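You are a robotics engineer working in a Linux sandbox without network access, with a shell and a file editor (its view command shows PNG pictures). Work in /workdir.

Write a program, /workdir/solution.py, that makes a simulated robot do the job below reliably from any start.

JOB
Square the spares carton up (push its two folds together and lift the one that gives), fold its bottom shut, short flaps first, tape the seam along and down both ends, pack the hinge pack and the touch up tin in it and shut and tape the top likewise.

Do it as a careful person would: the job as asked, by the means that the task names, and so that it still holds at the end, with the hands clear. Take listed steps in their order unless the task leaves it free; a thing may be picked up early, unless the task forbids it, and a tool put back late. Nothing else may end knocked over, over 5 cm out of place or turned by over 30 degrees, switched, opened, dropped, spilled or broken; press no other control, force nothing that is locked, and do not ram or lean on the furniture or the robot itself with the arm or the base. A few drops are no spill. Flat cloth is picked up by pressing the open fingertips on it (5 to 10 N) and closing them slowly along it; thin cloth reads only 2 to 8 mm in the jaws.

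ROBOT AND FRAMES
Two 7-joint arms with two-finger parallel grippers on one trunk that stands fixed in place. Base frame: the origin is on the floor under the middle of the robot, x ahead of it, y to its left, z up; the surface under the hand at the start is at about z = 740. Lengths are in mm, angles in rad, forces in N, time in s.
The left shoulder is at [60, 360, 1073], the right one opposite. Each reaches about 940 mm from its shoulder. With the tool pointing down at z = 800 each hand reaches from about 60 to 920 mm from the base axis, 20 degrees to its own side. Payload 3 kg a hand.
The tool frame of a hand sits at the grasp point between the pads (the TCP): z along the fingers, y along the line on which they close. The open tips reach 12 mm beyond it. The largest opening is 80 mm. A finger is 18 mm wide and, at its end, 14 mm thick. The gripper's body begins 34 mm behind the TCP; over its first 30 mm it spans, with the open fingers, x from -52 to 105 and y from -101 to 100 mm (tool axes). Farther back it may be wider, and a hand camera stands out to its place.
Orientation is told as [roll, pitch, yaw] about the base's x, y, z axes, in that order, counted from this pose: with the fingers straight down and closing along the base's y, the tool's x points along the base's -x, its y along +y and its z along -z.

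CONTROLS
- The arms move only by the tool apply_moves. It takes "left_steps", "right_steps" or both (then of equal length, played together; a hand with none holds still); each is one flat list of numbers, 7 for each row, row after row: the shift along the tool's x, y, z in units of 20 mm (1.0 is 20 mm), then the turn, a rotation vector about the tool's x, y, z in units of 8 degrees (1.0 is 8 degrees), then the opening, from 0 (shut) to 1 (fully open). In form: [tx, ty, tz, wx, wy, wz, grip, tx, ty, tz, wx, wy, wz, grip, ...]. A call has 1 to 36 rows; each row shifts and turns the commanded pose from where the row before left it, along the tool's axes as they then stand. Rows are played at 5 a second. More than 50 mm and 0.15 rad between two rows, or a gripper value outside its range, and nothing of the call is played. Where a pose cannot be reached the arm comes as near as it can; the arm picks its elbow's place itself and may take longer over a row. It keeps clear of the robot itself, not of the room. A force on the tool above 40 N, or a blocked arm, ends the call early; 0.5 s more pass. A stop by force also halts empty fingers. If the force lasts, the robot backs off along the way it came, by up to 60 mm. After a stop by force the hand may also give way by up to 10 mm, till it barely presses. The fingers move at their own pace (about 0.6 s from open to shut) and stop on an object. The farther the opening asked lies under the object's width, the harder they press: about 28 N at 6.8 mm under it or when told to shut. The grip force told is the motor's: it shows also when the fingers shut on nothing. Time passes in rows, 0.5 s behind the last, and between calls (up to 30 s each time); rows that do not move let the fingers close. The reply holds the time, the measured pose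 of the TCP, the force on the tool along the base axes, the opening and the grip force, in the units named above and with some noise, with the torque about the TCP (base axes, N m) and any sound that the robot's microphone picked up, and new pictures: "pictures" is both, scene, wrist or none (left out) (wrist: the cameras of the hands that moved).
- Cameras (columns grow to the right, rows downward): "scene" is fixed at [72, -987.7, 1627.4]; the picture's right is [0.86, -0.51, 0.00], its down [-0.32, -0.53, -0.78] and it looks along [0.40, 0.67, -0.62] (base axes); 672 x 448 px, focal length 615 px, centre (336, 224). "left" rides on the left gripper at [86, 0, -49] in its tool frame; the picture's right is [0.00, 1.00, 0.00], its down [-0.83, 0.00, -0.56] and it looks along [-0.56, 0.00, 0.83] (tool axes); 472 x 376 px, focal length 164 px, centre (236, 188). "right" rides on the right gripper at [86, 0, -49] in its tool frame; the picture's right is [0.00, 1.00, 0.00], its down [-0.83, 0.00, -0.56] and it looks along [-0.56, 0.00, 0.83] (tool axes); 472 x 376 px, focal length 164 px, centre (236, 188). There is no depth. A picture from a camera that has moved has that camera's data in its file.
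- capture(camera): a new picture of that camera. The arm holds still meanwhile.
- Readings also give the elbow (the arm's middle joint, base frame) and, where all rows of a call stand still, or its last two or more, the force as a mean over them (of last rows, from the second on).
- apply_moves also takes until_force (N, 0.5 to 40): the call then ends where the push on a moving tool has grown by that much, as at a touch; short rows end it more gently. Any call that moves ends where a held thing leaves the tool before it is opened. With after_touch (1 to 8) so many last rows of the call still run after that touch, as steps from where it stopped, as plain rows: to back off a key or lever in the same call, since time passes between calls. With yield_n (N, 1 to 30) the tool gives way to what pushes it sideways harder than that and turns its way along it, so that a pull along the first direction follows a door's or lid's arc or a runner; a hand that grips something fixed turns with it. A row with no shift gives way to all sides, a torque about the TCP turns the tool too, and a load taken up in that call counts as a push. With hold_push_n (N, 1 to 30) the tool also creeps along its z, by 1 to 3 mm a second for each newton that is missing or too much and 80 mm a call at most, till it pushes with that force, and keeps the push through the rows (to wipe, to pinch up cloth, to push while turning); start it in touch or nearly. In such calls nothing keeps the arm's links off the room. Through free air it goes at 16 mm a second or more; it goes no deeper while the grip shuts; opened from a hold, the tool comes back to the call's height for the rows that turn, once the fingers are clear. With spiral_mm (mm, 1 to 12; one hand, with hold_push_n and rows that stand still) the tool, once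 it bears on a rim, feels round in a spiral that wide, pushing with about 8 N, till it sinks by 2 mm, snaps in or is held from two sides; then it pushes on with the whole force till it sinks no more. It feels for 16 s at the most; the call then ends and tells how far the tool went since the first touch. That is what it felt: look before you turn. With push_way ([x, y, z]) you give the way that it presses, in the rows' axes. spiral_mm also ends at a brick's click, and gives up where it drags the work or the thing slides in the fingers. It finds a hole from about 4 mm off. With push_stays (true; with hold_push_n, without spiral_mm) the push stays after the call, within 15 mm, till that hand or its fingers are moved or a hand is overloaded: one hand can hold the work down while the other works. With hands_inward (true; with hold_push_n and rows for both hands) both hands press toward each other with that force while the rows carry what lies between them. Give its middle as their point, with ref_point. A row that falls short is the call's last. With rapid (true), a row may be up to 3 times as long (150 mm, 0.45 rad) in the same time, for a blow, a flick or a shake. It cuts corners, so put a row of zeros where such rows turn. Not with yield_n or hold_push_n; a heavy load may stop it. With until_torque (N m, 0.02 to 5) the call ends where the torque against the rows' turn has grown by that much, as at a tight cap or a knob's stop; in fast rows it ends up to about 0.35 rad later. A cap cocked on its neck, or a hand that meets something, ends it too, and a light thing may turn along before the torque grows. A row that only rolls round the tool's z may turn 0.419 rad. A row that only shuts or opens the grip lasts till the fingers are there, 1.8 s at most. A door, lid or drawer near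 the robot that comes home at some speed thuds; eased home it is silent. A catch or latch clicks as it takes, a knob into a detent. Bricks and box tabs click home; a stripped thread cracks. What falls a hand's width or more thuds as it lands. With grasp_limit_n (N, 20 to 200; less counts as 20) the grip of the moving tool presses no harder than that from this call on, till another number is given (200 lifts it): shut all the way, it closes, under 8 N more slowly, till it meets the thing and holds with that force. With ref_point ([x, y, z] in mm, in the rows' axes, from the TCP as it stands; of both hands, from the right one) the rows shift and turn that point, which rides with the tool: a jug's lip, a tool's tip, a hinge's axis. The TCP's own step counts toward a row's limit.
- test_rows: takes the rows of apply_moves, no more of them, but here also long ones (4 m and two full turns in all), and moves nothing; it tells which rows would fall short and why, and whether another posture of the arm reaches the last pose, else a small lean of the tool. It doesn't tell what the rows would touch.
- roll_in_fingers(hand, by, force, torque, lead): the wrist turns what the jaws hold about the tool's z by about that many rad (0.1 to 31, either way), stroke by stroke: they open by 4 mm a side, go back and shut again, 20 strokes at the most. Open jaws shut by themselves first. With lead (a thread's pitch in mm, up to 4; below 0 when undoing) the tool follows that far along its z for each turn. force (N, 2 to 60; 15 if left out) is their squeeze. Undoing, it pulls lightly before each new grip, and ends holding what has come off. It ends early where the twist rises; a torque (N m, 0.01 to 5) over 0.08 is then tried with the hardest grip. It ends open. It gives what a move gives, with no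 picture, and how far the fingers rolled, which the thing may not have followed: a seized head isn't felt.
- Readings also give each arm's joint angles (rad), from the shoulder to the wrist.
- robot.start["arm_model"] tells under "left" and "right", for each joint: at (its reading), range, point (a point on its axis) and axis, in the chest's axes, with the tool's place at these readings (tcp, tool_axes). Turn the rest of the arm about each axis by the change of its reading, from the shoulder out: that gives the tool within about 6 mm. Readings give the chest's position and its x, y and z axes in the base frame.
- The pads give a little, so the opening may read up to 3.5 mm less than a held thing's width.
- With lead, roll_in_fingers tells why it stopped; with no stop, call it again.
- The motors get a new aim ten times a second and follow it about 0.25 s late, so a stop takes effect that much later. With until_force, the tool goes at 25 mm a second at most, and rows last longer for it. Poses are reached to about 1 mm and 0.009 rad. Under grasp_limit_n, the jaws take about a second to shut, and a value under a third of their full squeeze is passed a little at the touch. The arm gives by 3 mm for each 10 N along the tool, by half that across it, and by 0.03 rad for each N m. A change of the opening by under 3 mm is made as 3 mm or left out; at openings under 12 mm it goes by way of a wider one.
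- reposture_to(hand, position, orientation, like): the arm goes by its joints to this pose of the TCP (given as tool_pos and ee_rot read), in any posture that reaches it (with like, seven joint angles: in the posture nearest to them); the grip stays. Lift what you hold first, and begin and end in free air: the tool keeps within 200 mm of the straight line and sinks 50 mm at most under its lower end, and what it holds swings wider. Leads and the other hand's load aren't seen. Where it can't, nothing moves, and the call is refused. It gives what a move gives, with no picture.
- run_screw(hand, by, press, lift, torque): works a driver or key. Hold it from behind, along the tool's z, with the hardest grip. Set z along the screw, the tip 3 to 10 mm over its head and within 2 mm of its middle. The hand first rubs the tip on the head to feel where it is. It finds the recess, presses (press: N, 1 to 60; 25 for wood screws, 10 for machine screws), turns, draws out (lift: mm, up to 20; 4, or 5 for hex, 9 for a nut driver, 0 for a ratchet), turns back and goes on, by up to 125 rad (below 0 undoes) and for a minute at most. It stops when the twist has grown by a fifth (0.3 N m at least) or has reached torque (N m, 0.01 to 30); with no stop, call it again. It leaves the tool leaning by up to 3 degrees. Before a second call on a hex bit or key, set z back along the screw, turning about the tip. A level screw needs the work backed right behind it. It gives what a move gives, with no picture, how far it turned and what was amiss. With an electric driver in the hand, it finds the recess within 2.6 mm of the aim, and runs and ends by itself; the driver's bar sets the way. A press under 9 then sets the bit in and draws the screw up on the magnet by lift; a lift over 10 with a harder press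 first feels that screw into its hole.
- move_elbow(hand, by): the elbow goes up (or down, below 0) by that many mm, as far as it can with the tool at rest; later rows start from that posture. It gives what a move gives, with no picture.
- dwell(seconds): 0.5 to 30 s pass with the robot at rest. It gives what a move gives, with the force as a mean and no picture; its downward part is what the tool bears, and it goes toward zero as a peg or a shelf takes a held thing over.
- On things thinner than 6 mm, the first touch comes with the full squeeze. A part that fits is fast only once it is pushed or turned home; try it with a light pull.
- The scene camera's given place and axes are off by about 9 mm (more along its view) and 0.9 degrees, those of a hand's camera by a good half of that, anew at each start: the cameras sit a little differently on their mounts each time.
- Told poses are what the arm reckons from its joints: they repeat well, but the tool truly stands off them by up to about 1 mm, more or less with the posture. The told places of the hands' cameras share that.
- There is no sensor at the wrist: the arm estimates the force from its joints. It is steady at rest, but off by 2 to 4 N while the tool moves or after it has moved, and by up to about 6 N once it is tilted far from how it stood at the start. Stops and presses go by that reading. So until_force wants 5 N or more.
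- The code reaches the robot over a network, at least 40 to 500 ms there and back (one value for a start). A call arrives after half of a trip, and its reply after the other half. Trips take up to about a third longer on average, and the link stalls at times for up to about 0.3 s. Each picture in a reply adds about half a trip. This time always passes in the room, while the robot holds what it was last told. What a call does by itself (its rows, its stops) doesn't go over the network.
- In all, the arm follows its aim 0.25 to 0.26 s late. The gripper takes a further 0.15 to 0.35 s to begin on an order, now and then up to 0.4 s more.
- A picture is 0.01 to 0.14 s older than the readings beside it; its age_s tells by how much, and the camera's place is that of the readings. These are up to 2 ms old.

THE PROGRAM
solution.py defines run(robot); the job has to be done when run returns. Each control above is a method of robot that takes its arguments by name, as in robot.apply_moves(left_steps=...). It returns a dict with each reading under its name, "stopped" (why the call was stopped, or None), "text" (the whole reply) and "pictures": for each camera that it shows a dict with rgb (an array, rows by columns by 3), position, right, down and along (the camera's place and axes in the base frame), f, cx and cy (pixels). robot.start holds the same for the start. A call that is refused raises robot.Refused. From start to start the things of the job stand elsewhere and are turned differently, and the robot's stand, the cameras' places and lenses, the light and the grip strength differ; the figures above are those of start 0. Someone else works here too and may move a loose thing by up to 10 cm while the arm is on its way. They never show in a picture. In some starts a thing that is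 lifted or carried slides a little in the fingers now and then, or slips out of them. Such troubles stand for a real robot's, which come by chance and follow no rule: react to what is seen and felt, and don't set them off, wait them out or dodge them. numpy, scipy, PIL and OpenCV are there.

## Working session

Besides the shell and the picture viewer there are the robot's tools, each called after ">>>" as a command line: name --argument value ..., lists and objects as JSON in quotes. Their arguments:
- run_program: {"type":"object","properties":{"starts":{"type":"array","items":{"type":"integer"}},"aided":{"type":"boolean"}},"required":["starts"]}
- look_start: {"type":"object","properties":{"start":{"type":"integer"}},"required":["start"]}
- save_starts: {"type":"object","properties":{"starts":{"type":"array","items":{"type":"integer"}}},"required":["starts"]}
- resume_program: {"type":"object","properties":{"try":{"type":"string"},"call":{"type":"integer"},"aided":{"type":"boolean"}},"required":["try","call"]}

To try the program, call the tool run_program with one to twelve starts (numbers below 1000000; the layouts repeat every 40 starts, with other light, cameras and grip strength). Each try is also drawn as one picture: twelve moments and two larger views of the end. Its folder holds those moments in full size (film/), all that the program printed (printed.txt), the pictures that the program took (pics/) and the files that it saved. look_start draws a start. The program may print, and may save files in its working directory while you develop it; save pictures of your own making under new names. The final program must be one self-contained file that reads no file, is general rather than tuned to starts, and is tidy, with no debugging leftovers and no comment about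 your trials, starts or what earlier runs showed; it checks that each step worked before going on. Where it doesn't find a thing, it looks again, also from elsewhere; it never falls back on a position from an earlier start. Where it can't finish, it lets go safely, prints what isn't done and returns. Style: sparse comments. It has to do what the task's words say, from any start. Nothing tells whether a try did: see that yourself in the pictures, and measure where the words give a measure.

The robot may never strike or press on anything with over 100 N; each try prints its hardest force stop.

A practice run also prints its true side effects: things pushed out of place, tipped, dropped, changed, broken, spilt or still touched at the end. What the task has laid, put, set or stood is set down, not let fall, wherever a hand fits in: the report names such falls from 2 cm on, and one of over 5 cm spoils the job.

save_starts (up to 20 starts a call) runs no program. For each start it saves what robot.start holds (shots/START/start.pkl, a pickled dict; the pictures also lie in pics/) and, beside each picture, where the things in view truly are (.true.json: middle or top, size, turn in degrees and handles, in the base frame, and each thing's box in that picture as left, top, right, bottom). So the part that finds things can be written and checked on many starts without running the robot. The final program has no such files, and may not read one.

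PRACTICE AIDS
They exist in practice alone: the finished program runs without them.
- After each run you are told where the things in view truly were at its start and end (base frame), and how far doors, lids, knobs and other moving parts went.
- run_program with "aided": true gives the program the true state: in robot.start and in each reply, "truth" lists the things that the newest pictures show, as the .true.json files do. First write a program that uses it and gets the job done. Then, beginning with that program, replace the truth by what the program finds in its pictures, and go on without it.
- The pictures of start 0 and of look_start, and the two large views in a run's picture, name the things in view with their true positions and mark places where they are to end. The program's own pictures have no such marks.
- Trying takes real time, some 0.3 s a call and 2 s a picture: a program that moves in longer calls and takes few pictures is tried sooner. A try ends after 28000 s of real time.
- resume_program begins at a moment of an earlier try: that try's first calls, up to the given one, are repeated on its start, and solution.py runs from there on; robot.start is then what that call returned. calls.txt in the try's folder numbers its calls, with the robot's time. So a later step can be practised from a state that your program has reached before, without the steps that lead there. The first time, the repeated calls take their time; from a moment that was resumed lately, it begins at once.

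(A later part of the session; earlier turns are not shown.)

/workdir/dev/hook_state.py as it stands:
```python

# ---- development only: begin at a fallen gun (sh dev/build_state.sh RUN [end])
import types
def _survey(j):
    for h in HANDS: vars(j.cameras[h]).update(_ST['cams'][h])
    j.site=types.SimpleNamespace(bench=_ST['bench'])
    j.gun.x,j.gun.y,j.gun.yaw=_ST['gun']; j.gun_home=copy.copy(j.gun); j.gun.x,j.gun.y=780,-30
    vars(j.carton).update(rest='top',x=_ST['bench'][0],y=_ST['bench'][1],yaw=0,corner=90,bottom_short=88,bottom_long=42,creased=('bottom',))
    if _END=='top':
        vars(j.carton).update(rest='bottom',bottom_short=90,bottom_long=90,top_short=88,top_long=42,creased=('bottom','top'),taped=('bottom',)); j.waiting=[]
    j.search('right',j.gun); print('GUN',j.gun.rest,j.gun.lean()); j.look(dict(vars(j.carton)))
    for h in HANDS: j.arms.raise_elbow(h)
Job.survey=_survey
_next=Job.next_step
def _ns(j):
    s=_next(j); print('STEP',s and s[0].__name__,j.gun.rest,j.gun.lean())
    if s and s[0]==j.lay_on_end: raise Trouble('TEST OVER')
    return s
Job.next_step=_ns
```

```bash
cd /workdir; ls; ls keep | tail -8; cat dev/build_state.sh; cat dev/rs.sh; cat dev/build.sh; wc -l src/*.py; diff -r src keep/src068
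```

```text
dev
keep
pics
runs
shots
solution.py
src
start0
v
src068
v047.py
v053.py
v053_traced.py
v058.py
v060.py
v064.py
v068.py
cd /workdir; sh dev/build.sh
python3 - $1 ${2:-bottom} >> solution.py <<'P'
import sys
print('_ST=_pk.loads(%r); _END=%r'%(open(f'/workdir/v/{sys.argv[1]}.pkl','rb').read(),sys.argv[2]))
P
cat dev/hook_state.py >> solution.py
d=$(ls -d /workdir/runs/${1}* | tail -1); echo $d
grep -E "STEP|GUN|SEE tape|Could|Stopped|Error|draw_gun|retrieve_gun|tape was" $d/out.txt | sed -E 's/ [a-z]+=-?[0-9]+//g' | cut -c1-150
# usage: build.sh [final | run# to replay from]
cd /workdir
cat src/*.py > solution.py
[ "$1" = final ] && exit
src=$( [ -n "$1" ] && ls -d /workdir/runs/$1* )
cat dev/trace.py >> solution.py; echo "_SRC='$src/log.pkl'" >> solution.py; cat dev/rec.py >> solution.py; echo $src
python3 -c "import ast;ast.parse(open('solution.py').read())"
   63 src/a_base.py
  125 src/b_shapes.py
  279 src/c_eyes.py
  168 src/d_arms.py
   74 src/e_site.py
  769 src/f_job.py
 1478 total
diff -r src/b_shapes.py keep/src068/b_shapes.py
6,7d5
<     PROPPED = {}
< 
20,22d17
<     def tilt(self):
<         return self.rests[self.rest]
< 
24c19
<         parts = [(colour, corners @ self.tilt().T) for colour, corners in self.parts()]
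---
>         parts = [(colour, corners @ self.rests[self.rest].T) for colour, corners in self.parts()]
62c57
<                 fold += skew * self.long_skew * (end * self.tilt()[2, 2] > 0.5)
---
>                 fold += skew * self.long_skew * (end * self.rests[self.rest][2, 2] > 0.5)
68c63
<         return self.at(z=-min((corners @ self.tilt()[2]).min() for _, corners in self.parts()))
---
>         return self.at(z=-min((corners @ self.rests[self.rest][2]).min() for _, corners in self.parts()))
93d87
<     PROPPED = {"pitch": 10, "roll": 10}
96,97c90
<         super().__init__("tape gun", **self.LEANS)
<         self.pitch = self.roll = 0.0
---
>         super().__init__("tape gun", **{rest: self.attitude(0, *lean) for rest, lean in self.LEANS.items()})
103,109d95
<     def lean(self):
<         """Unless it lies on its side plate, it may be propped against something."""
<         return self.LEANS[self.rest] + vec(self.pitch, self.roll) * (self.rest != "base")
< 
<     def tilt(self):
<         return self.attitude(0, *self.lean())
< 
112c98
<         return self.at(*(self.tilt() @ point)[:2])
---
>         return self.at(*(self.rests[self.rest] @ point)[:2])
diff -r src/f_job.py keep/src068/f_job.py
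83,84c83
<         free = dict.fromkeys(thing.PROPPED, 0)
<         guesses = [{"rest": rest, "z": z, **free} for rest in thing.rests for z in (0, 2 * Carton.CARD)]
---
>         guesses = [{"rest": rest, "z": z} for rest in thing.rests for z in (0, 2 * Carton.CARD)]
86c85
<         self.arms.move(**{idle: [self.resting(idle, 45)] for idle in self.free_hands()})
---
>         self.arms.move(**{free: [self.resting(free, 45)] for free in self.free_hands()})
88,89c87
<         if (locate(thing, views, guesses, **thing.PROPPED) < FOUND
<                 and locate(thing, self.look_round(self.SURVEY), guesses, **thing.PROPPED) < FOUND):
---
>         if locate(thing, views, guesses) < FOUND and locate(thing, self.look_round(self.SURVEY), guesses) < FOUND:
219c217
<         reach = REACH + WRIST * sin(min(0, self.gun.lean()[0]))
---
>         reach = REACH + WRIST * sin(min(0, Gun.LEANS[self.gun.rest][0]))
222,237d219
<     def draw_gun_near(self, gun):
<         """Presses on the roll of a gun that has fallen too far off to be gripped, and slides it into the open."""
<         arms, roll = self.arms, gun.under(Gun.ROLL)
<         outward = from_shoulder("right", roll)[1]
<         spot = roll + (58 * Z - 30 * outward if gun.rest in ("base", "face") else 108 * Z)
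<         axes = leaning_out("right", spot, pointing_down(np.degrees(np.arcsin(outward[1]))))
<         shift = (self.site.bench + vec(120, -220, 0) - roll) * (1, 1, 0)
<         arms.move(right=[self.resting("right", 45), *[tip_at(spot + up * Z, axes, 0.5, TRAILING_EDGE) for up in (150, 20)]])
<         if arms.shift(right=-35 * Z, step=2, until_force=8):
<             raise Trouble("the tape gun is not felt")
<         arms.shift(right=-4 * Z, step=2)
<         arms.shift(right=shift, step=8)
<         arms.shift(right=200 * Z)
<         gun.x, gun.y, _ = gun.at() + shift
<         self.search("right", gun)
< 
243c225
<         pitch, roll = gun.lean()
---
>         pitch, roll = Gun.LEANS[gun.rest]
699,703c681,682
<         hold = gun.under(self.gun_hold())
<         far_off = from_shoulder("right", hold)[0] > REACH + 10
<         if (far_off or carton.gap_to(hold) < 135) and carton.y < self.site.bench[1] + 80:
<             return self.make_room,
<         return (self.draw_gun_near if far_off else self.retrieve_gun), gun
---
>         crowded = carton.gap_to(gun.under(self.gun_hold())) < 135 and carton.y < self.site.bench[1] + 80
>         return (self.make_room,) if crowded else (self.retrieve_gun, gun)
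```

```bash
cd /workdir; cp keep/v068.py solution.py; cat src/a_base.py src/b_shapes.py src/c_eyes.py
```

```text
"""Squares up the spares carton, tapes its bottom, packs it and tapes its top.

Lengths are in mm and angles in degrees, in the base frame unless said otherwise.
"""
import collections
import contextlib
import copy
import functools
import itertools
import re

import cv2
import numpy as np
from scipy.spatial.transform import Rotation

TABLE = 740.0
HANDS = ("left", "right")
X, Y, Z = np.eye(3)
DOWN = np.diag([-1.0, 1.0, -1.0])


class Trouble(Exception):
    """A step did not work."""


class Blocked(Trouble):
    """A hand could not go where it was sent."""


def vec(*values):
    return np.array(values, float)


def sin(angle):
    return np.sin(np.radians(angle))


def cos(angle):
    return np.cos(np.radians(angle))


def rot(axis, angle):
    x, y, z = axis
    cross = np.array([[0, -z, y], [z, 0, -x], [-y, x, 0]])
    return np.eye(3) + sin(angle) * cross + (1 - cos(angle)) * cross @ cross


def wrap(angle, period=360):
    return (angle + period / 2) % period - period / 2


def ramp(value, zero, one):
    return np.clip((value - zero) / (one - zero), 0, 1)


def block(xs, ys, zs):
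    return np.array(list(itertools.product(xs, ys, zs)), float)


def drum(x, y, radius, zs):
    return np.array([(x + radius * cos(a), y + radius * sin(a), z) for a in range(0, 360, 15) for z in zs])


# ---------------------------------------------------------------- the things

class Thing:
    """Convex parts with a colour each, and the figures that place them on the table."""

    PROPPED = {}

    def __init__(self, name, parts=(), period=360, **rests):
        self.name, self.own_parts, self.period = name, parts, period
        self.rests = rests or {"base": np.eye(3)}
        self.rest = next(iter(self.rests))
        self.x = self.y = self.z = self.yaw = 0.0

    def at(self, x=0.0, y=0.0, z=0.0):
        return vec(self.x, self.y, TABLE + self.z) + rot(Z, self.yaw) @ vec(x, y, z)

    def parts(self):
        return self.own_parts

    def tilt(self):
        return self.rests[self.rest]

    def shape(self):
        parts = [(colour, corners @ self.tilt().T) for colour, corners in self.parts()]
        lowest = min(corners[:, 2].min() for _, corners in parts)
        return [(colour, corners - lowest * Z) for colour, corners in parts]

    def size(self):
        return np.ptp(np.concatenate([corners for _, corners in self.shape()]), axis=0)

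    def solids(self):
        turn, origin = rot(Z, self.yaw), self.at()
        return [(colour, corners @ turn.T + origin) for colour, corners in self.shape()]


class Carton(Thing):
    """Own axes: x along the long walls, y across them, z toward the bottom flaps."""

    LENGTH, WIDTH, CARD, FLAP = 200.0, 140.0, 3.5, 70.0
    SHORT_HINGE, LONG_HINGE = 44.0, 48.0
    FLAT, SQUARED = 18, 55

    def __init__(self):
        super().__init__("spares carton", period=180, side=rot(X, 90), top=np.eye(3), end=rot(Y, 90), bottom=rot(Y, 180))
        self.corner = 2.0
        self.bottom_short = self.bottom_long = self.top_short = self.top_long = 0.0
        self.long_skew = 0.0
        self.creased = self.taped = ()

    def parts(self):
        along = vec(self.LENGTH / 2, 0, 0)
        across = self.WIDTH / 2 * vec(cos(self.corner), sin(self.corner), 0)
        panels = []
        for middle, half, skew in ((-across, along, 1), (along, across, 0), (across, -along, -1), (-along, -across, 0)):
            size = np.linalg.norm(half)
            axes = np.array([half / size, np.cross(half / size, Z), Z])
            hinge = self.LONG_HINGE if skew else self.SHORT_HINGE
            folds = (self.bottom_long, self.top_long) if skew else (self.bottom_short, self.top_short)
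            panels.append(middle + block((-size, size), (0, self.CARD), (-hinge, hinge)) @ axes)
            flap = block((3 - size, size - 3), (-self.CARD / 2, self.CARD / 2), (0, self.FLAP))
            for end, fold in zip((1, -1), folds):
                fold += skew * self.long_skew * (end * self.tilt()[2, 2] > 0.5)
                folded = flap @ rot(X, fold).T + vec(0, self.CARD / 2, hinge)
                panels.append(middle + folded * vec(1, 1, end) @ axes)
        return [("card", panel) for panel in panels]

    def middle(self):
        return self.at(z=-min((corners @ self.tilt()[2]).min() for _, corners in self.parts()))

    def gap_to(self, point):
        along, across, _ = np.abs(rot(Z, -self.yaw) @ (point - self.at()))
        return np.hypot(max(0, along - self.LENGTH / 2), max(0, across - self.WIDTH / 2))

    def holds(self, thing):
        return self.rest == "bottom" and self.gap_to(thing.at()) == 0


def hinge_pack():
    return Thing("hinge pack", [("pack", block((-24.7, 24.7), (-44.5, 44.5), (-19.25, 19.25)))], period=180,
                 base=np.eye(3), side=rot(Y, 90))


def touch_up_tin():
    return Thing("touch up tin", [("tin", drum(0, 0, 28, (-28, 28)))], period=180, base=np.eye(3), side=rot(Y, 90))


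class Gun(Thing):
    """Own axes: x along the handle toward the nose, z from the side plate along the roll's axle."""

    HANDLE, ROLL, ROLLER, BUTT = vec(30, 0, 29), vec(130.4, 26.6, 29), vec(235, -33.5, 29), -59
    LEANS = {"base": (0, 0), "rim": (-20, -90), "poised": (25, -90), "face": (-4, -180), "belly": (-7, 90)}
    TIPPED = {"base": (0, 0), "rim": (-12, -48), "poised": (-12, -48), "face": (25, -92), "belly": (5, 48)}
    PROPPED = {"pitch": 10, "roll": 10}

    def __init__(self):
        super().__init__("tape gun", **self.LEANS)
        self.pitch = self.roll = 0.0

    @staticmethod
    def attitude(yaw, pitch, roll):
        return rot(Z, yaw) @ rot(Y, pitch) @ rot(X, roll)

    def lean(self):
        """Unless it lies on its side plate, it may be propped against something."""
        return self.LEANS[self.rest] + vec(self.pitch, self.roll) * (self.rest != "base")

    def tilt(self):
        return self.attitude(0, *self.lean())

    def under(self, point):
        """The place on the table under a point given in its own axes."""
        return self.at(*(self.tilt() @ point)[:2])

    def heading(self):
        """The yaw, within the range that the right wrist can turn through."""
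        return wrap(self.yaw - 45) + 45

    def parts(self):
        nose = np.r_[drum(*self.ROLLER[:2], 12, (0, 58)), block((168, 174), (60, 66), (0, 54)), block((50, 130), (-24, -16), [0])]
        hub = "blue", drum(*self.ROLL[:2], 38, (53.5, 54.5))
        plate = None, np.r_[block((53, 175), (-18, 40), [0]), drum(*self.ROLLER[:2], 12, [0])]
        handle = block((self.BUTT, 71), (-10.8, 10.8), (15, 43))
        uppermost = [hub] if self.rest == "base" else [plate, (None, handle)]
        return [("blue", handle), *uppermost, ("orange", drum(*self.ROLL[:2], 54, (4.5, 53.5))), (None, nose)]

# ---------------------------------------------------------------- seeing

FAINT, FOUND, SURE = 0.35, 0.5, 0.75


def sample(image, points):
    flat = points.reshape(-1, 2).astype(np.float32)
    rows = -(-len(flat) // 1024)
    grid = np.resize(flat, (rows, 1024, 2))
    values = cv2.remap(image, grid, None, cv2.INTER_LINEAR)
    return values.reshape(rows * 1024, -1)[:len(flat)].reshape(points.shape[:-1] + image.shape[2:])


def chroma(rgb):
    logs = np.log(cv2.GaussianBlur(rgb, (0, 0), 0.8) + 6)
    return logs[..., 0] - logs[..., 1], logs[..., 1] - logs[..., 2]


def fill(image, points, value):
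    hull = cv2.convexHull(np.round(np.clip(points, -4000, 4000) * 16).astype(np.int32))
    cv2.fillConvexPoly(image, hull, value, shift=4)


class Camera:
    """What is learnt about one hand's camera: how it sits, and the table's tint in it."""

    SPREAD = {"dx": 3.0, "dy": 3.0, "dz": 5.0, "rx": 0.35, "ry": 0.35, "rz": 0.35}

    def __init__(self):
        self.dx = self.dy = self.dz = self.rx = self.ry = self.rz = 0.0
        self.tint = None


class View:
    def __init__(self, camera, picture, hand_solids):
        self.camera, self.rgb = camera, picture["rgb"].astype(np.float32)
        self.place = vec(*picture["position"])
        self.axes = np.array([picture["right"], picture["down"], picture["along"]])
        self.focus, self.centre = picture["f"], vec(picture["cx"], picture["cy"]) - 0.5
        self.clear = np.zeros(self.rgb.shape[:2], np.float32)
        self.clear[2:-2, 2:-2] = 1
        for corners in hand_solids:
            fill(self.clear, self.project(corners), 0)

    def project(self, points):
        c = self.camera
        rx, ry, rz = np.radians([c.rx, c.ry, c.rz])
        local = ((points - self.place) @ self.axes.T - (c.dx, c.dy, c.dz)) @ [[1, -rz, ry], [rz, 1, -rx], [-ry, rx, 1]]
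        return self.centre + self.focus * local[..., :2] / np.maximum(local[..., 2:], 1)

    def colours(self):
        a, b = (channel - tint for channel, tint in zip(chroma(self.rgb), self.camera.tint))
        yellowish = ramp(b - a, 0.0, 0.12) * ramp(b, 0.15, 0.28)
        a = np.where(self.rgb[..., 0] > 245, np.maximum(a, 0.35 * ramp(b, 0, 0.08)), a)
        warm = ramp(a, 0.12, 0.26)
        yellow = warm * yellowish
        purple = warm * ramp(b, -0.12, -0.24)
        table = ramp(np.hypot(a, 0.6 * b), 0.13, 0.06)
        card = warm * ramp(b, 0.0, 0.08) * ramp(b - a, 0.2, 0.08)
        blue = ramp(b, -0.14, -0.28) * ramp(a, 0.25, 0.1)
        glare = warm * ramp(self.rgb[..., 0], 190, 230)
        colours = {"table": table, "card": card, "blue": blue, "pack": np.maximum(yellow, purple),
                   "orange": np.maximum(ramp(a, 0.2, 0.4) * ramp(b, 0.12, 0.28), glare),
                   "tin": (1 - table) * ramp(a, 0.34, 0.26) * ramp(b, 0.1, 0.02) * ramp(b, -0.35, -0.25)}
        return {name: share.astype(np.float32) for name, share in colours.items()}

    def outline(self, solids):
        """Points on the outline: (corner, next corner, fraction, outward normal, part) of each."""
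        pixels = [self.project(corners) for _, corners in solids]
        starts = np.cumsum([0] + [len(p) for p in pixels])
        rings = [start + cv2.convexHull(p.astype(np.float32), returnPoints=False)[:, 0]
                 for start, p in zip(starts, pixels)]
        pixels = np.concatenate(pixels)
        first, second = np.concatenate(rings), np.concatenate([np.roll(ring, -1) for ring in rings])
        part = np.repeat(np.arange(len(rings)), [len(ring) for ring in rings])
        run = pixels[second] - pixels[first]
        length = np.linalg.norm(run, axis=1) + 1e-9
        normal = np.c_[run[:, 1], -run[:, 0]] / length[:, None]
        way = np.r_[0, np.cumsum(np.minimum(length, 400))]
        edge, fraction = np.divmod(np.interp(np.arange(1, way[-1], 3), way, np.arange(len(way))), 1)
        edge = edge.astype(int)
        outside = pixels[first[edge]] + fraction[:, None] * run[edge] + 0.3 * normal[edge]
        keep = np.ones(len(edge), bool)
        colour = np.array([str(name) for name, _ in solids])
        hides = (colour[part[edge], None] == colour) | (colour == "None")
        for probe in (outside, outside + 2.5 * normal[edge]):
            beyond = probe @ normal.T - (normal * pixels[first]).sum(1)
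            within = np.maximum.reduceat(beyond, np.searchsorted(part, np.arange(len(rings))), axis=1) < 0
            keep &= ~(within & hides).any(1)
        keep &= (colour[part[edge]] != "None") & (sample(self.clear, outside) > 0.99)
        edge = edge[keep]
        return first[edge], second[edge], fraction[keep, None], normal[edge], colour[part[edge]]

    def edges(self, points, normal, colour, reach):
        """How far along each normal the colour ends, and how plainly."""
        steps = np.arange(-reach - 3, reach + 4)
        lines = points[:, None] + steps[:, None] * normal[:, None]
        share = np.zeros(lines.shape[:2])
        for name in set(colour):
            share[colour == name] = sample(self.colours[name], lines[colour == name])
        share = share - 0.5 * sample(self.colours["table"], lines)
        windows = np.lib.stride_tricks.sliding_window_view
        drop = windows(share, 7, axis=1) @ vec(1, 1, 1, 0, -1, -1, -1) / 4.5
        drop *= windows(sample(self.clear, lines), 7, axis=1).min(2)
        best = np.argmax(drop * (1 - 0.3 * np.abs(steps[3:-3]) / reach), axis=1)
        offset, plain = steps[3:-3][best], ramp(drop[np.arange(len(best)), best], 0.25, 0.6)
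        fine = np.linspace(-2.5, 2.5, 11)
        rgb = sample(self.rgb, points[:, None] + (offset[:, None] + fine)[..., None] * normal[:, None])
        span = rgb[:, 0] - rgb[:, -1]
        inner = np.einsum("nkc,nc->nk", rgb - rgb[:, -1:], span) / ((span ** 2).sum(1)[:, None] + 1)
        return offset - 2.75 + 0.5 * np.clip(inner, 0, 1).sum(1), plain


def fit(things, figures, views, reaches=(14, 8, 4, 2, 2)):
    """Adjusts figures, as (owner, name, spread), till the outlines of things lie on those seen.

    Returns, for each thing, the share of its outline that was found in place.
    """
    def corners():
        return [np.concatenate([c for _, c in thing.solids()]) for thing in things]

    def misfit(points):
        return np.concatenate([((view.project(points[k][i]) * (1 - s) + view.project(points[k][j]) * s - found)
                                * normal).sum(1) for k, view, i, j, s, normal, found in matches])

    def assign(values):
        for (owner, name, _), value in zip(figures, values):
            setattr(owner, name, float(value))

    prior = values = vec(*[getattr(owner, name) for owner, name, _ in figures])
    stiffness = np.diag([1 / spread ** 2 for _, _, spread in figures])
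    for reach in reaches:
        matches, plain, labels, points = [], [], [], corners()
        for k, thing in enumerate(things):
            solids = thing.solids()
            for view in views:
                i, j, s, normal, colour = view.outline(solids)
                if len(i):
                    pixels = view.project(points[k][i]) * (1 - s) + view.project(points[k][j]) * s
                    offset, plainness = view.edges(pixels, normal, colour, reach)
                    matches.append((k, view, i, j, s, normal, pixels + offset[:, None] * normal))
                    plain.extend(plainness)
                    labels.extend(colour)
        if not matches:
            return [0.0] * len(things)
        error, slopes = misfit(points), []
        for step, (owner, _, _) in zip(0.1 * np.eye(len(values)), figures):
            assign(values + step)
            slopes.append((misfit(corners() if owner in things else points) - error) / 0.1)
        slopes, plain, labels = map(np.array, (slopes, plain, labels))
        change, rest = np.zeros(len(values)), error
        for scale in (reach, reach / 2, reach / 3, reach / 3):
            weighted = slopes * plain / (1 + (rest / scale) ** 2) ** 2
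            change = -np.linalg.solve(weighted @ slopes.T + stiffness, weighted @ error + stiffness @ (values - prior))
            rest = error + change @ slopes
        values = values + change
        assign(values)
    good = (np.abs(rest) < 1.5) & (plain > 0.3)
    return [min(good[labels == colour].sum() / (5 + (labels == colour).sum()) for colour, _ in thing.shape() if colour)
            for thing in things]


class Plan:
    """Maps of the table as seen from above; rows run along x, columns along y."""

    CELL = 5.0
    POINTS = np.dstack(np.meshgrid(np.arange(350, 1080, CELL), np.arange(-850, 700, CELL), [TABLE], indexing="ij"))

    def __init__(self, views):
        self.views = views

    def share(self, colour, height):
        total, count = 0.0, 0.1
        for view in self.views:
            pixels = view.project(self.POINTS + height * Z)
            total, count = total + sample(view.colours[colour] * view.clear, pixels), count + sample(view.clear, pixels)
        return total / count

    @classmethod
    def cells(cls, points):
        return (points - cls.POINTS[0, 0])[..., 1::-1] / cls.CELL

    @classmethod
    def covered(cls, solids, margin=0.0):
        image = np.zeros(cls.POINTS.shape[:2], np.uint8)
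        for corners in solids:
            fill(image, cls.cells(corners), 1)
        return cls.room(image == 0) <= margin

    @classmethod
    def room(cls, free):
        """Distance to the nearest place that is not free; below zero inside of such places."""
        inside, outside = (cv2.distanceTransform(m.astype(np.uint8), cv2.DIST_L2, 5) for m in (free, ~free))
        return np.clip(inside - outside, -200, 200) * cls.CELL

    @classmethod
    def stamp(cls, solids, yaw=0.0):
        image = np.zeros((101, 101), np.uint8)
        for corners in solids:
            fill(image, (corners @ rot(Z, yaw).T)[:, 1::-1] / cls.CELL + 50, 1)
        return image

    @classmethod
    def distance(cls, place):
        return np.linalg.norm((cls.POINTS - place)[..., :2], axis=2)

    def likely_places(self, thing, count=4):
        parts = [part for part in thing.shape() if part[0]]
        if len({colour for colour, _ in parts}) == 1:
            parts = [(parts[0][0], np.concatenate([corners for _, corners in parts]))]
        yaws = np.arange(0, thing.period, 7.5)
        scores = np.zeros((len(yaws),) + self.POINTS.shape[:2])
        for colour, corners in parts:
            height = 0.9 * corners[:, 2].max()
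            own = self.share(colour, height)
            around = self.share("table", height) - own
            for score, yaw in zip(scores, yaws):
                foot = self.stamp([corners], yaw)
                rim = cv2.dilate(foot, np.ones((9, 9))) - foot
                score += cv2.filter2D(own, -1, foot / foot.sum()) + cv2.filter2D(around, -1, rim / rim.sum()) / 2
        scores[:, np.min([self.distance(view.place) for view in self.views], axis=0) > 350] = -1
        for turned in itertools.islice(itertools.cycle((25, 360)), 2 * count):
            turn, row, column = np.unravel_index(np.argmax(scores), scores.shape)
            place = self.POINTS[row, column]
            yield {"x": place[0], "y": place[1], "yaw": thing.yaw + wrap(yaws[turn] - thing.yaw, thing.period)}
            alike = np.abs(wrap(yaws - yaws[turn], thing.period)) < turned
            scores[alike[:, None, None] & (self.distance(place) < 40)] = -1


def pose_figures(thing, **others):
    return [(thing, name, spread) for name, spread in {"x": 50, "y": 50, "yaw": 20, **others}.items()]


def locate(thing, views, guesses=(), **others):
    """Fits the thing as it is expected, else as in the guesses, else wherever it might be. Returns how well it fits."""
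    before, results = dict(vars(thing)), []

    def elsewhere():
        for guess in ({}, *guesses):
            vars(thing).update({**before, **guess})
            yield from [{**guess, **place} for place in Plan(views).likely_places(thing)]

    for trials in ([{}], guesses, elsewhere()):
        for trial in trials:
            vars(thing).update({**before, **trial})
            results.append((fit([thing], pose_figures(thing, **others), views)[0], dict(vars(thing))))
        quality, found = max(results, key=lambda result: result[0])
        if quality >= SURE:
            break
    vars(thing).update(found if quality >= FOUND else before)
    return quality


def learn_tint(camera, views):
    spots = block(np.arange(480, 900, 8), np.arange(-500, 500, 8), [TABLE])
    tints = []
    for view in views:
        pixels = view.project(spots)
        tints.append(sample(np.dstack(chroma(view.rgb)), pixels)[sample(view.clear, pixels) > 0.99])
    tints = np.concatenate(tints)
    camera.tint = np.median(tints[tints[:, 0] < np.median(tints[:, 0])], axis=0)
    for _ in range(3):
        camera.tint = np.median(tints[np.linalg.norm(tints - camera.tint, axis=1) < 0.08], axis=0)


def slots_show(carton, views):
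    """How dark the flat carton is where the slots between its upper flaps should be."""
    spots = np.array([[carton.at(-30 + aside, end * out, 11) for aside in (-14, -2, 0, 2, 14)]
                      for end in (1, -1) for out in range(56, 110, 6)])
    total = 0.0
    for view in views:
        pixels = view.project(spots)
        light = sample(view.rgb, pixels).sum(2) + 1
        dip = 1 - light[:, 1:4].min(1) / light[:, [0, 4]].min(1)
        total += dip @ (sample(view.clear * view.colours["card"], pixels)[:, [0, 4]].min(1))
    return total
```

```bash
cd /workdir; cat src/d_arms.py src/e_site.py; cat dev/hook_state.py; ls v/*.pkl
```

```text
# ---------------------------------------------------------------- moving

SHOULDERS = {"left": vec(60, 360, 1073), "right": vec(60, -360, 1073)}
REACH, WRIST = 780, 210
ELBOW_UP = [0.3, 0.1, 0.0, 2.0, 0.0, 1.1, -1.2]


def pointing_down(yaw):
    return rot(Z, yaw) @ DOWN


def inward(tilt):
    """A hand on the +y side, its fingers leaning from straight down toward -y, its camera on the outside."""
    return rot(X, -tilt) @ pointing_down(-90)


def tip_at(point, axes, opening, tip=(0, 0, 0)):
    """The waypoint that brings tip, given in the tool's frame, to point."""
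    return point - axes @ vec(*tip), axes, opening


def placed(origin, yaw, waypoint):
    point, axes, opening = waypoint
    return origin + rot(Z, yaw) @ point, rot(Z, yaw) @ axes, opening


def from_shoulder(hand, point):
    outward = (point - SHOULDERS[hand]) * (1, 1, 0)
    return np.linalg.norm(outward), outward / np.linalg.norm(outward)


def within_reach(hand, point):
    """The nearest point that a hand which points down gets to."""
    distance, outward = from_shoulder(hand, point)
    return point - outward * max(0, distance - REACH)


def leaning_out(hand, point, axes):
    """Leans the fingers outward as far as it takes to reach the point, mostly about the line on which they close."""
    distance, outward = from_shoulder(hand, point)
    lean = np.interp(distance - REACH, (5, 46, 75, 96, 110), (0, 10, 20, 30, 40))
    hinge = axes.T @ np.cross(outward, Z)
    favoured = hinge * (1, 4, 0)
    return axes @ Rotation.from_rotvec(lean * favoured / (hinge @ favoured), degrees=True).as_matrix()


class Arms:
    """Moves the hands through waypoints, each a position, the tool's axes and an opening."""

    def __init__(self, robot):
        self.robot, self.reply = robot, robot.start
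        self.aim = {hand: (*self.pose(hand), 1.0) for hand in HANDS}
        self.heard, self.trail = [], []

    def pose(self, hand):
        axes = Rotation.from_euler("xyz", self.reply[hand + "_ee_rot"]).as_matrix() @ DOWN
        return vec(*self.reply[hand + "_tool_pos"]), axes

    def force(self, hand):
        return vec(*self.reply[hand + "_wrist_force"])

    def width(self, hand):
        return self.reply[hand + "_gripper_width"]

    def holding(self, hand):
        return self.aim[hand][2] == 0 and self.width(hand) > 1.2 and self.reply[hand + "_grasp_force"] > 5

    def solids(self, hand):
        point, axes = self.pose(hand)
        half = self.width(hand) / 2
        finger = np.r_[block((-12, 12), (half - 5, half + 18), [15]), block((-14, 14), (half + 8, half + 50), [-34])]
        body = block((-30, 26), (-101, 101), (-80, -31))
        return [corners @ axes.T + point for corners in (finger, finger * (1, -1, 1), body)]

    def rows(self, paths, step, turn):
        aim = dict(self.aim)
        for waypoints in zip(*paths.values()):
            goals = dict(zip(paths, waypoints))
            shift = {hand: goals[hand][0] - aim[hand][0] for hand in goals}
            spin = {hand: Rotation.from_matrix(aim[hand][1].T @ goals[hand][1]).as_rotvec() for hand in goals}
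            count = int(max(max(np.linalg.norm(shift[hand]) / step, np.degrees(np.linalg.norm(spin[hand])) / turn)
                            for hand in goals) - 1e-6) + 1
            for _ in range(count):
                row = {}
                for hand, (_, _, opening) in goals.items():
                    point, axes, _ = aim[hand]
                    row[hand] = [*(axes.T @ shift[hand] / count / 20), *(np.degrees(spin[hand]) / count / 8), opening]
                    turned = axes @ Rotation.from_rotvec(spin[hand] / count).as_matrix()
                    aim[hand] = point + shift[hand] / count, turned, opening
                yield row, dict(aim)

    def settle(self, hands):
        self.aim = {**self.aim, **{hand: (*self.pose(hand), self.aim[hand][2]) for hand in hands}}

    def move(self, left=None, right=None, step=40.0, turn=7.5, slack=12.0, pictures="none", **options):
        """Returns False if it ended at a touch that was asked for. A pose may be missed by slack."""
        paths = {hand: path for hand, path in zip(HANDS, (left, right)) if path}
        rows, restarts = list(self.rows(paths, step, turn)), 0
        while rows:
            steps = {hand + "_steps": [float(value) for row, _ in rows[:36] for value in row[hand]] for hand in paths}
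            self.reply = self.robot.apply_moves(**steps, **options, pictures="none" if rows[36:] else pictures)
            text, stop = self.reply["text"], self.reply["stopped"] or ""
            self.heard += re.findall(r"\w+", " ".join(re.findall(r"heard: (.*)", text)))
            ended = [int(row) for row in re.findall(r"(?:stopped in|out of reach.*?) rows? (\d+)", text)]
            played = min(len(rows), 36, *ended)
            self.trail += [self.aim] + [aim for _, aim in rows[:played - 1]]
            self.aim, rows = rows[played - 1][1], rows[played:]
            short = max(np.linalg.norm(self.pose(hand)[0] - self.aim[hand][0]) for hand in paths)
            if stop or ended:
                ahead = [aim for _, aim in rows]
                ahead = [self.aim] + ahead if stop else ahead[restarts:] or ahead[-1:]
                restarts += 1
                self.settle(HANDS if "force" in stop else [hand for hand in paths if stop or hand + " hand" in text])
                rows = list(self.rows({hand: [aim[hand] for aim in ahead] for hand in paths}, 40, 7.5))
            if any(self.aim[hand][2] == 0 and not self.holding(hand) for hand in HANDS):
                raise Trouble("the hand is empty")
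            if "as much as was asked" in stop:
                return False
            if stop and "left the tool" not in stop:
                raise Blocked(stop)
            if restarts > 8 or (ended and not stop and short > slack):
                raise Blocked("a pose is out of reach")
        return True

    def retrace(self):
        """Goes back the way the hands came, which also undoes a grasp."""
        self.move(**{hand: [aim[hand] for aim in self.trail[::-1]] for hand in HANDS}, slack=np.inf)

    def back_off(self, hands):
        """Lets go, draws the fingers back along their length and lifts the hands."""
        paths = {}
        for hand in hands:
            point, axes, opening = self.aim[hand]
            behind = point - 60 * axes[:, 2] * (point[2] < TABLE + 270)
            above = behind + Z * np.clip(TABLE + 300 - behind[2], 0, 200)
            paths[hand] = [(place, axes, opening or 0.85) for place in (point, point, point, point, behind, above)]
        self.move(**paths, step=15, slack=np.inf)

    def raise_elbow(self, hand):
        """The elbow drifts sideways over long paths, till joints come to their ends."""
        now = self.reply
        if abs(now[hand + "_joint angles"][2]) > 0.6:
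            with contextlib.suppress(self.robot.Refused):
                self.reply = self.robot.reposture_to(hand=hand, position=list(now[hand + "_tool_pos"]),
                                                     orientation=list(now[hand + "_ee_rot"]), like=ELBOW_UP)
                self.settle([hand])

    def look_from(self, **waypoints):
        self.move(**{hand: [waypoint] * 2 for hand, waypoint in waypoints.items()}, slack=np.inf, pictures="wrist")
        self.settle(waypoints)
        return {hand: self.reply["pictures"][hand] for hand in waypoints}

    def shift(self, step=40.0, **moves):
        shifts = {hand: moves.pop(hand) for hand in HANDS if hand in moves}
        paths = {hand: [(self.aim[hand][0] + by, *self.aim[hand][1:])] for hand, by in shifts.items()}
        return self.move(step=step, **paths, **moves)

    def grip(self, hand, opening, **options):
        self.move(**{hand: [(*self.aim[hand][:2], opening)]}, **options)
        if opening:
            self.trail.clear()

    def opposed(self, origin, yaw, path, **options):
        """The left hand follows path about origin, the right hand the same path half a turn round."""
        return self.move(left=[placed(origin, yaw, waypoint) for waypoint in path],
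                         right=[placed(origin, yaw + 180, waypoint) for waypoint in path], **options)


# ---------------------------------------------------------------- room on the table

class Site:
    """Chooses where the carton is turned, squared and worked on, and where the contents wait."""

    FINGERS = [block((-12, 12), (-58, 58), [0])]
    BODY = [block((-31, 31), (-101, 101), [0]), block((-109, 52), (-20, 20), [0])]

    def __init__(self, views, carton, gun, contents):
        plan = Plan(views)
        shares = np.percentile(plan.share("table", 0)[:, np.abs(Plan.POINTS[0, :, 1]) < 450], 70, axis=1)
        front = Plan.POINTS[np.argmax(shares > 0.5), 0, 0]
        solid = (plan.share("table", 2) < 0.3) & (plan.share("table", 12) < 0.3)
        solid &= ~Plan.covered([c for thing in (carton, *contents) for _, c in thing.solids()], 12)
        solid = cv2.morphologyEx(solid.astype(np.uint8), cv2.MORPH_OPEN, np.ones((3, 3), np.uint8)) > 0
        self.bare = ~solid & ~Plan.covered([corners for _, corners in gun.solids()])
        self.standing = ~self.bare & (Plan.POINTS[..., 0] > front + 10)
        self.tall = self.standing & (plan.share("table", 62) < 0.3)

        gun_side = max(corners[:, 1].max() for _, corners in gun.solids())
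        self.bench = vec(max(595, front + 80), max(-35, gun_side + 245), TABLE)
        self.squaring = vec(630, max(-100, gun_side + 295), TABLE)

        flat = block((-170, 170), (-118, 118), [0])
        turning = [flat @ rot(Z, -90 + share * wrap(carton.yaw + 90)).T for share in np.linspace(1, 0, 25)]
        sweep = cv2.dilate(Plan.stamp(turning), np.ones((7, 7), np.uint8)).astype(np.float32)
        cost = 20 * cv2.filter2D(self.standing.astype(np.float32), -1, sweep) + 1000 * (Plan.POINTS[..., 0] < max(550, front + 65))
        cost += Plan.distance(carton.at()) + 1.1 * Plan.distance(self.squaring)
        for hand, side in zip(HANDS, (1, -1)):
            cost += 1000 * (Plan.distance(SHOULDERS[hand] - (55, 78 * side, 0)) > REACH - 30)
        self.pivot = Plan.POINTS[np.unravel_index(np.argmin(cost), cost.shape)]

        ways = [np.r_[turning[0] + carton.at(), turning[0] + self.pivot],
                np.r_[turning[-1] + self.pivot, turning[-1] + self.squaring]]
        self.needed = Plan.covered(ways + [corners + self.pivot for corners in turning], 15) | Plan.covered([
            self.squaring + block((-125, 125), (-250, 250), [0]), self.squaring + block((-40, 40), (-325, 325), [0]),
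            self.bench + block((-300, 195), (-200, 200), [0]), self.bench + block((-55, 95), (-250, 250), [0])])

    def hand_room(self, yaw, neighbour, leaning):
        """How far a hand that points down at this yaw stays from other things, for each place."""
        low = self.standing | Plan.covered([corners for _, corners in neighbour.solids()])
        return np.minimum(cv2.erode(Plan.room(~low), Plan.stamp(self.FINGERS, yaw)),
                          cv2.erode(Plan.room(~(low if leaning else self.tall)), Plan.stamp(self.BODY, yaw)))

    def best_yaw(self, thing, neighbour):
        cell, leaning = tuple(np.round(Plan.cells(thing.at())).astype(int)[::-1]), self.far_off(thing)
        return max(range(-40, 0, 15) if leaning else range(-160, 21, 15),
                   key=lambda yaw: min(self.hand_room(yaw, neighbour, leaning)[cell], 20) - abs(yaw + 70 - 45 * leaning) / 20)

    def in_the_way(self, thing):
        return (self.needed & Plan.covered([corners for _, corners in thing.solids()])).any()

    @staticmethod
    def far_off(thing):
        return from_shoulder("left", thing.at())[0] > REACH + 12

    def waiting_place(self, thing, neighbour, hold):
        """Where to set the thing aside, and the yaw of the hand there."""
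        wrist = (hold[0] - WRIST * hold[1][:, 2]) * (1, 1, 0)
        other = Plan.covered([corners for _, corners in neighbour.solids()], 20)
        room = Plan.room(self.bare & ~self.needed & ~other)
        options = []
        for yaw in (-135, -90, -45, 0):
            own = cv2.erode(room, Plan.stamp([corners for _, corners in thing.shape()], yaw + 90))
            merit = np.minimum(own, self.hand_room(yaw, neighbour, self.far_off(thing)))
            merit = np.minimum(merit, 22) - Plan.distance(thing.at()) / 40
            stretch = np.maximum(Plan.distance(SHOULDERS["left"]), Plan.distance(SHOULDERS["left"] - rot(Z, yaw) @ wrist) + 15)
            merit[(stretch > REACH) | (Plan.POINTS[..., 1] < self.bench[1])] = -np.inf
            cell = np.unravel_index(np.argmax(merit), merit.shape)
            options.append((merit[cell], yaw, Plan.POINTS[cell]))
        _, yaw, place = max(options, key=lambda option: option[0])
        return place, yaw



# ---- development only: begin at a fallen gun (sh dev/build_state.sh RUN [end])
import types
def _survey(j):
    for h in HANDS: vars(j.cameras[h]).update(_ST['cams'][h])
    j.site=types.SimpleNamespace(bench=_ST['bench'])
    j.gun.x,j.gun.y,j.gun.yaw=_ST['gun']; j.gun_home=copy.copy(j.gun); j.gun.x,j.gun.y=780,-30
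    vars(j.carton).update(rest='top',x=_ST['bench'][0],y=_ST['bench'][1],yaw=0,corner=90,bottom_short=88,bottom_long=42,creased=('bottom',))
    if _END=='top':
        vars(j.carton).update(rest='bottom',bottom_short=90,bottom_long=90,top_short=88,top_long=42,creased=('bottom','top'),taped=('bottom',)); j.waiting=[]
    j.search('right',j.gun); print('GUN',j.gun.rest,j.gun.lean()); j.look(dict(vars(j.carton)))
    for h in HANDS: j.arms.raise_elbow(h)
Job.survey=_survey
_next=Job.next_step
def _ns(j):
    s=_next(j); print('STEP',s and s[0].__name__,j.gun.rest,j.gun.lean())
    if s and s[0]==j.lay_on_end: raise Trouble('TEST OVER')
    return s
Job.next_step=_ns
v/064_start101.pkl
v/066_start10.pkl
v/066_start21.pkl
v/066_start23.pkl
v/066_start7.pkl
v/070_start187.pkl
v/071_start196.pkl
```

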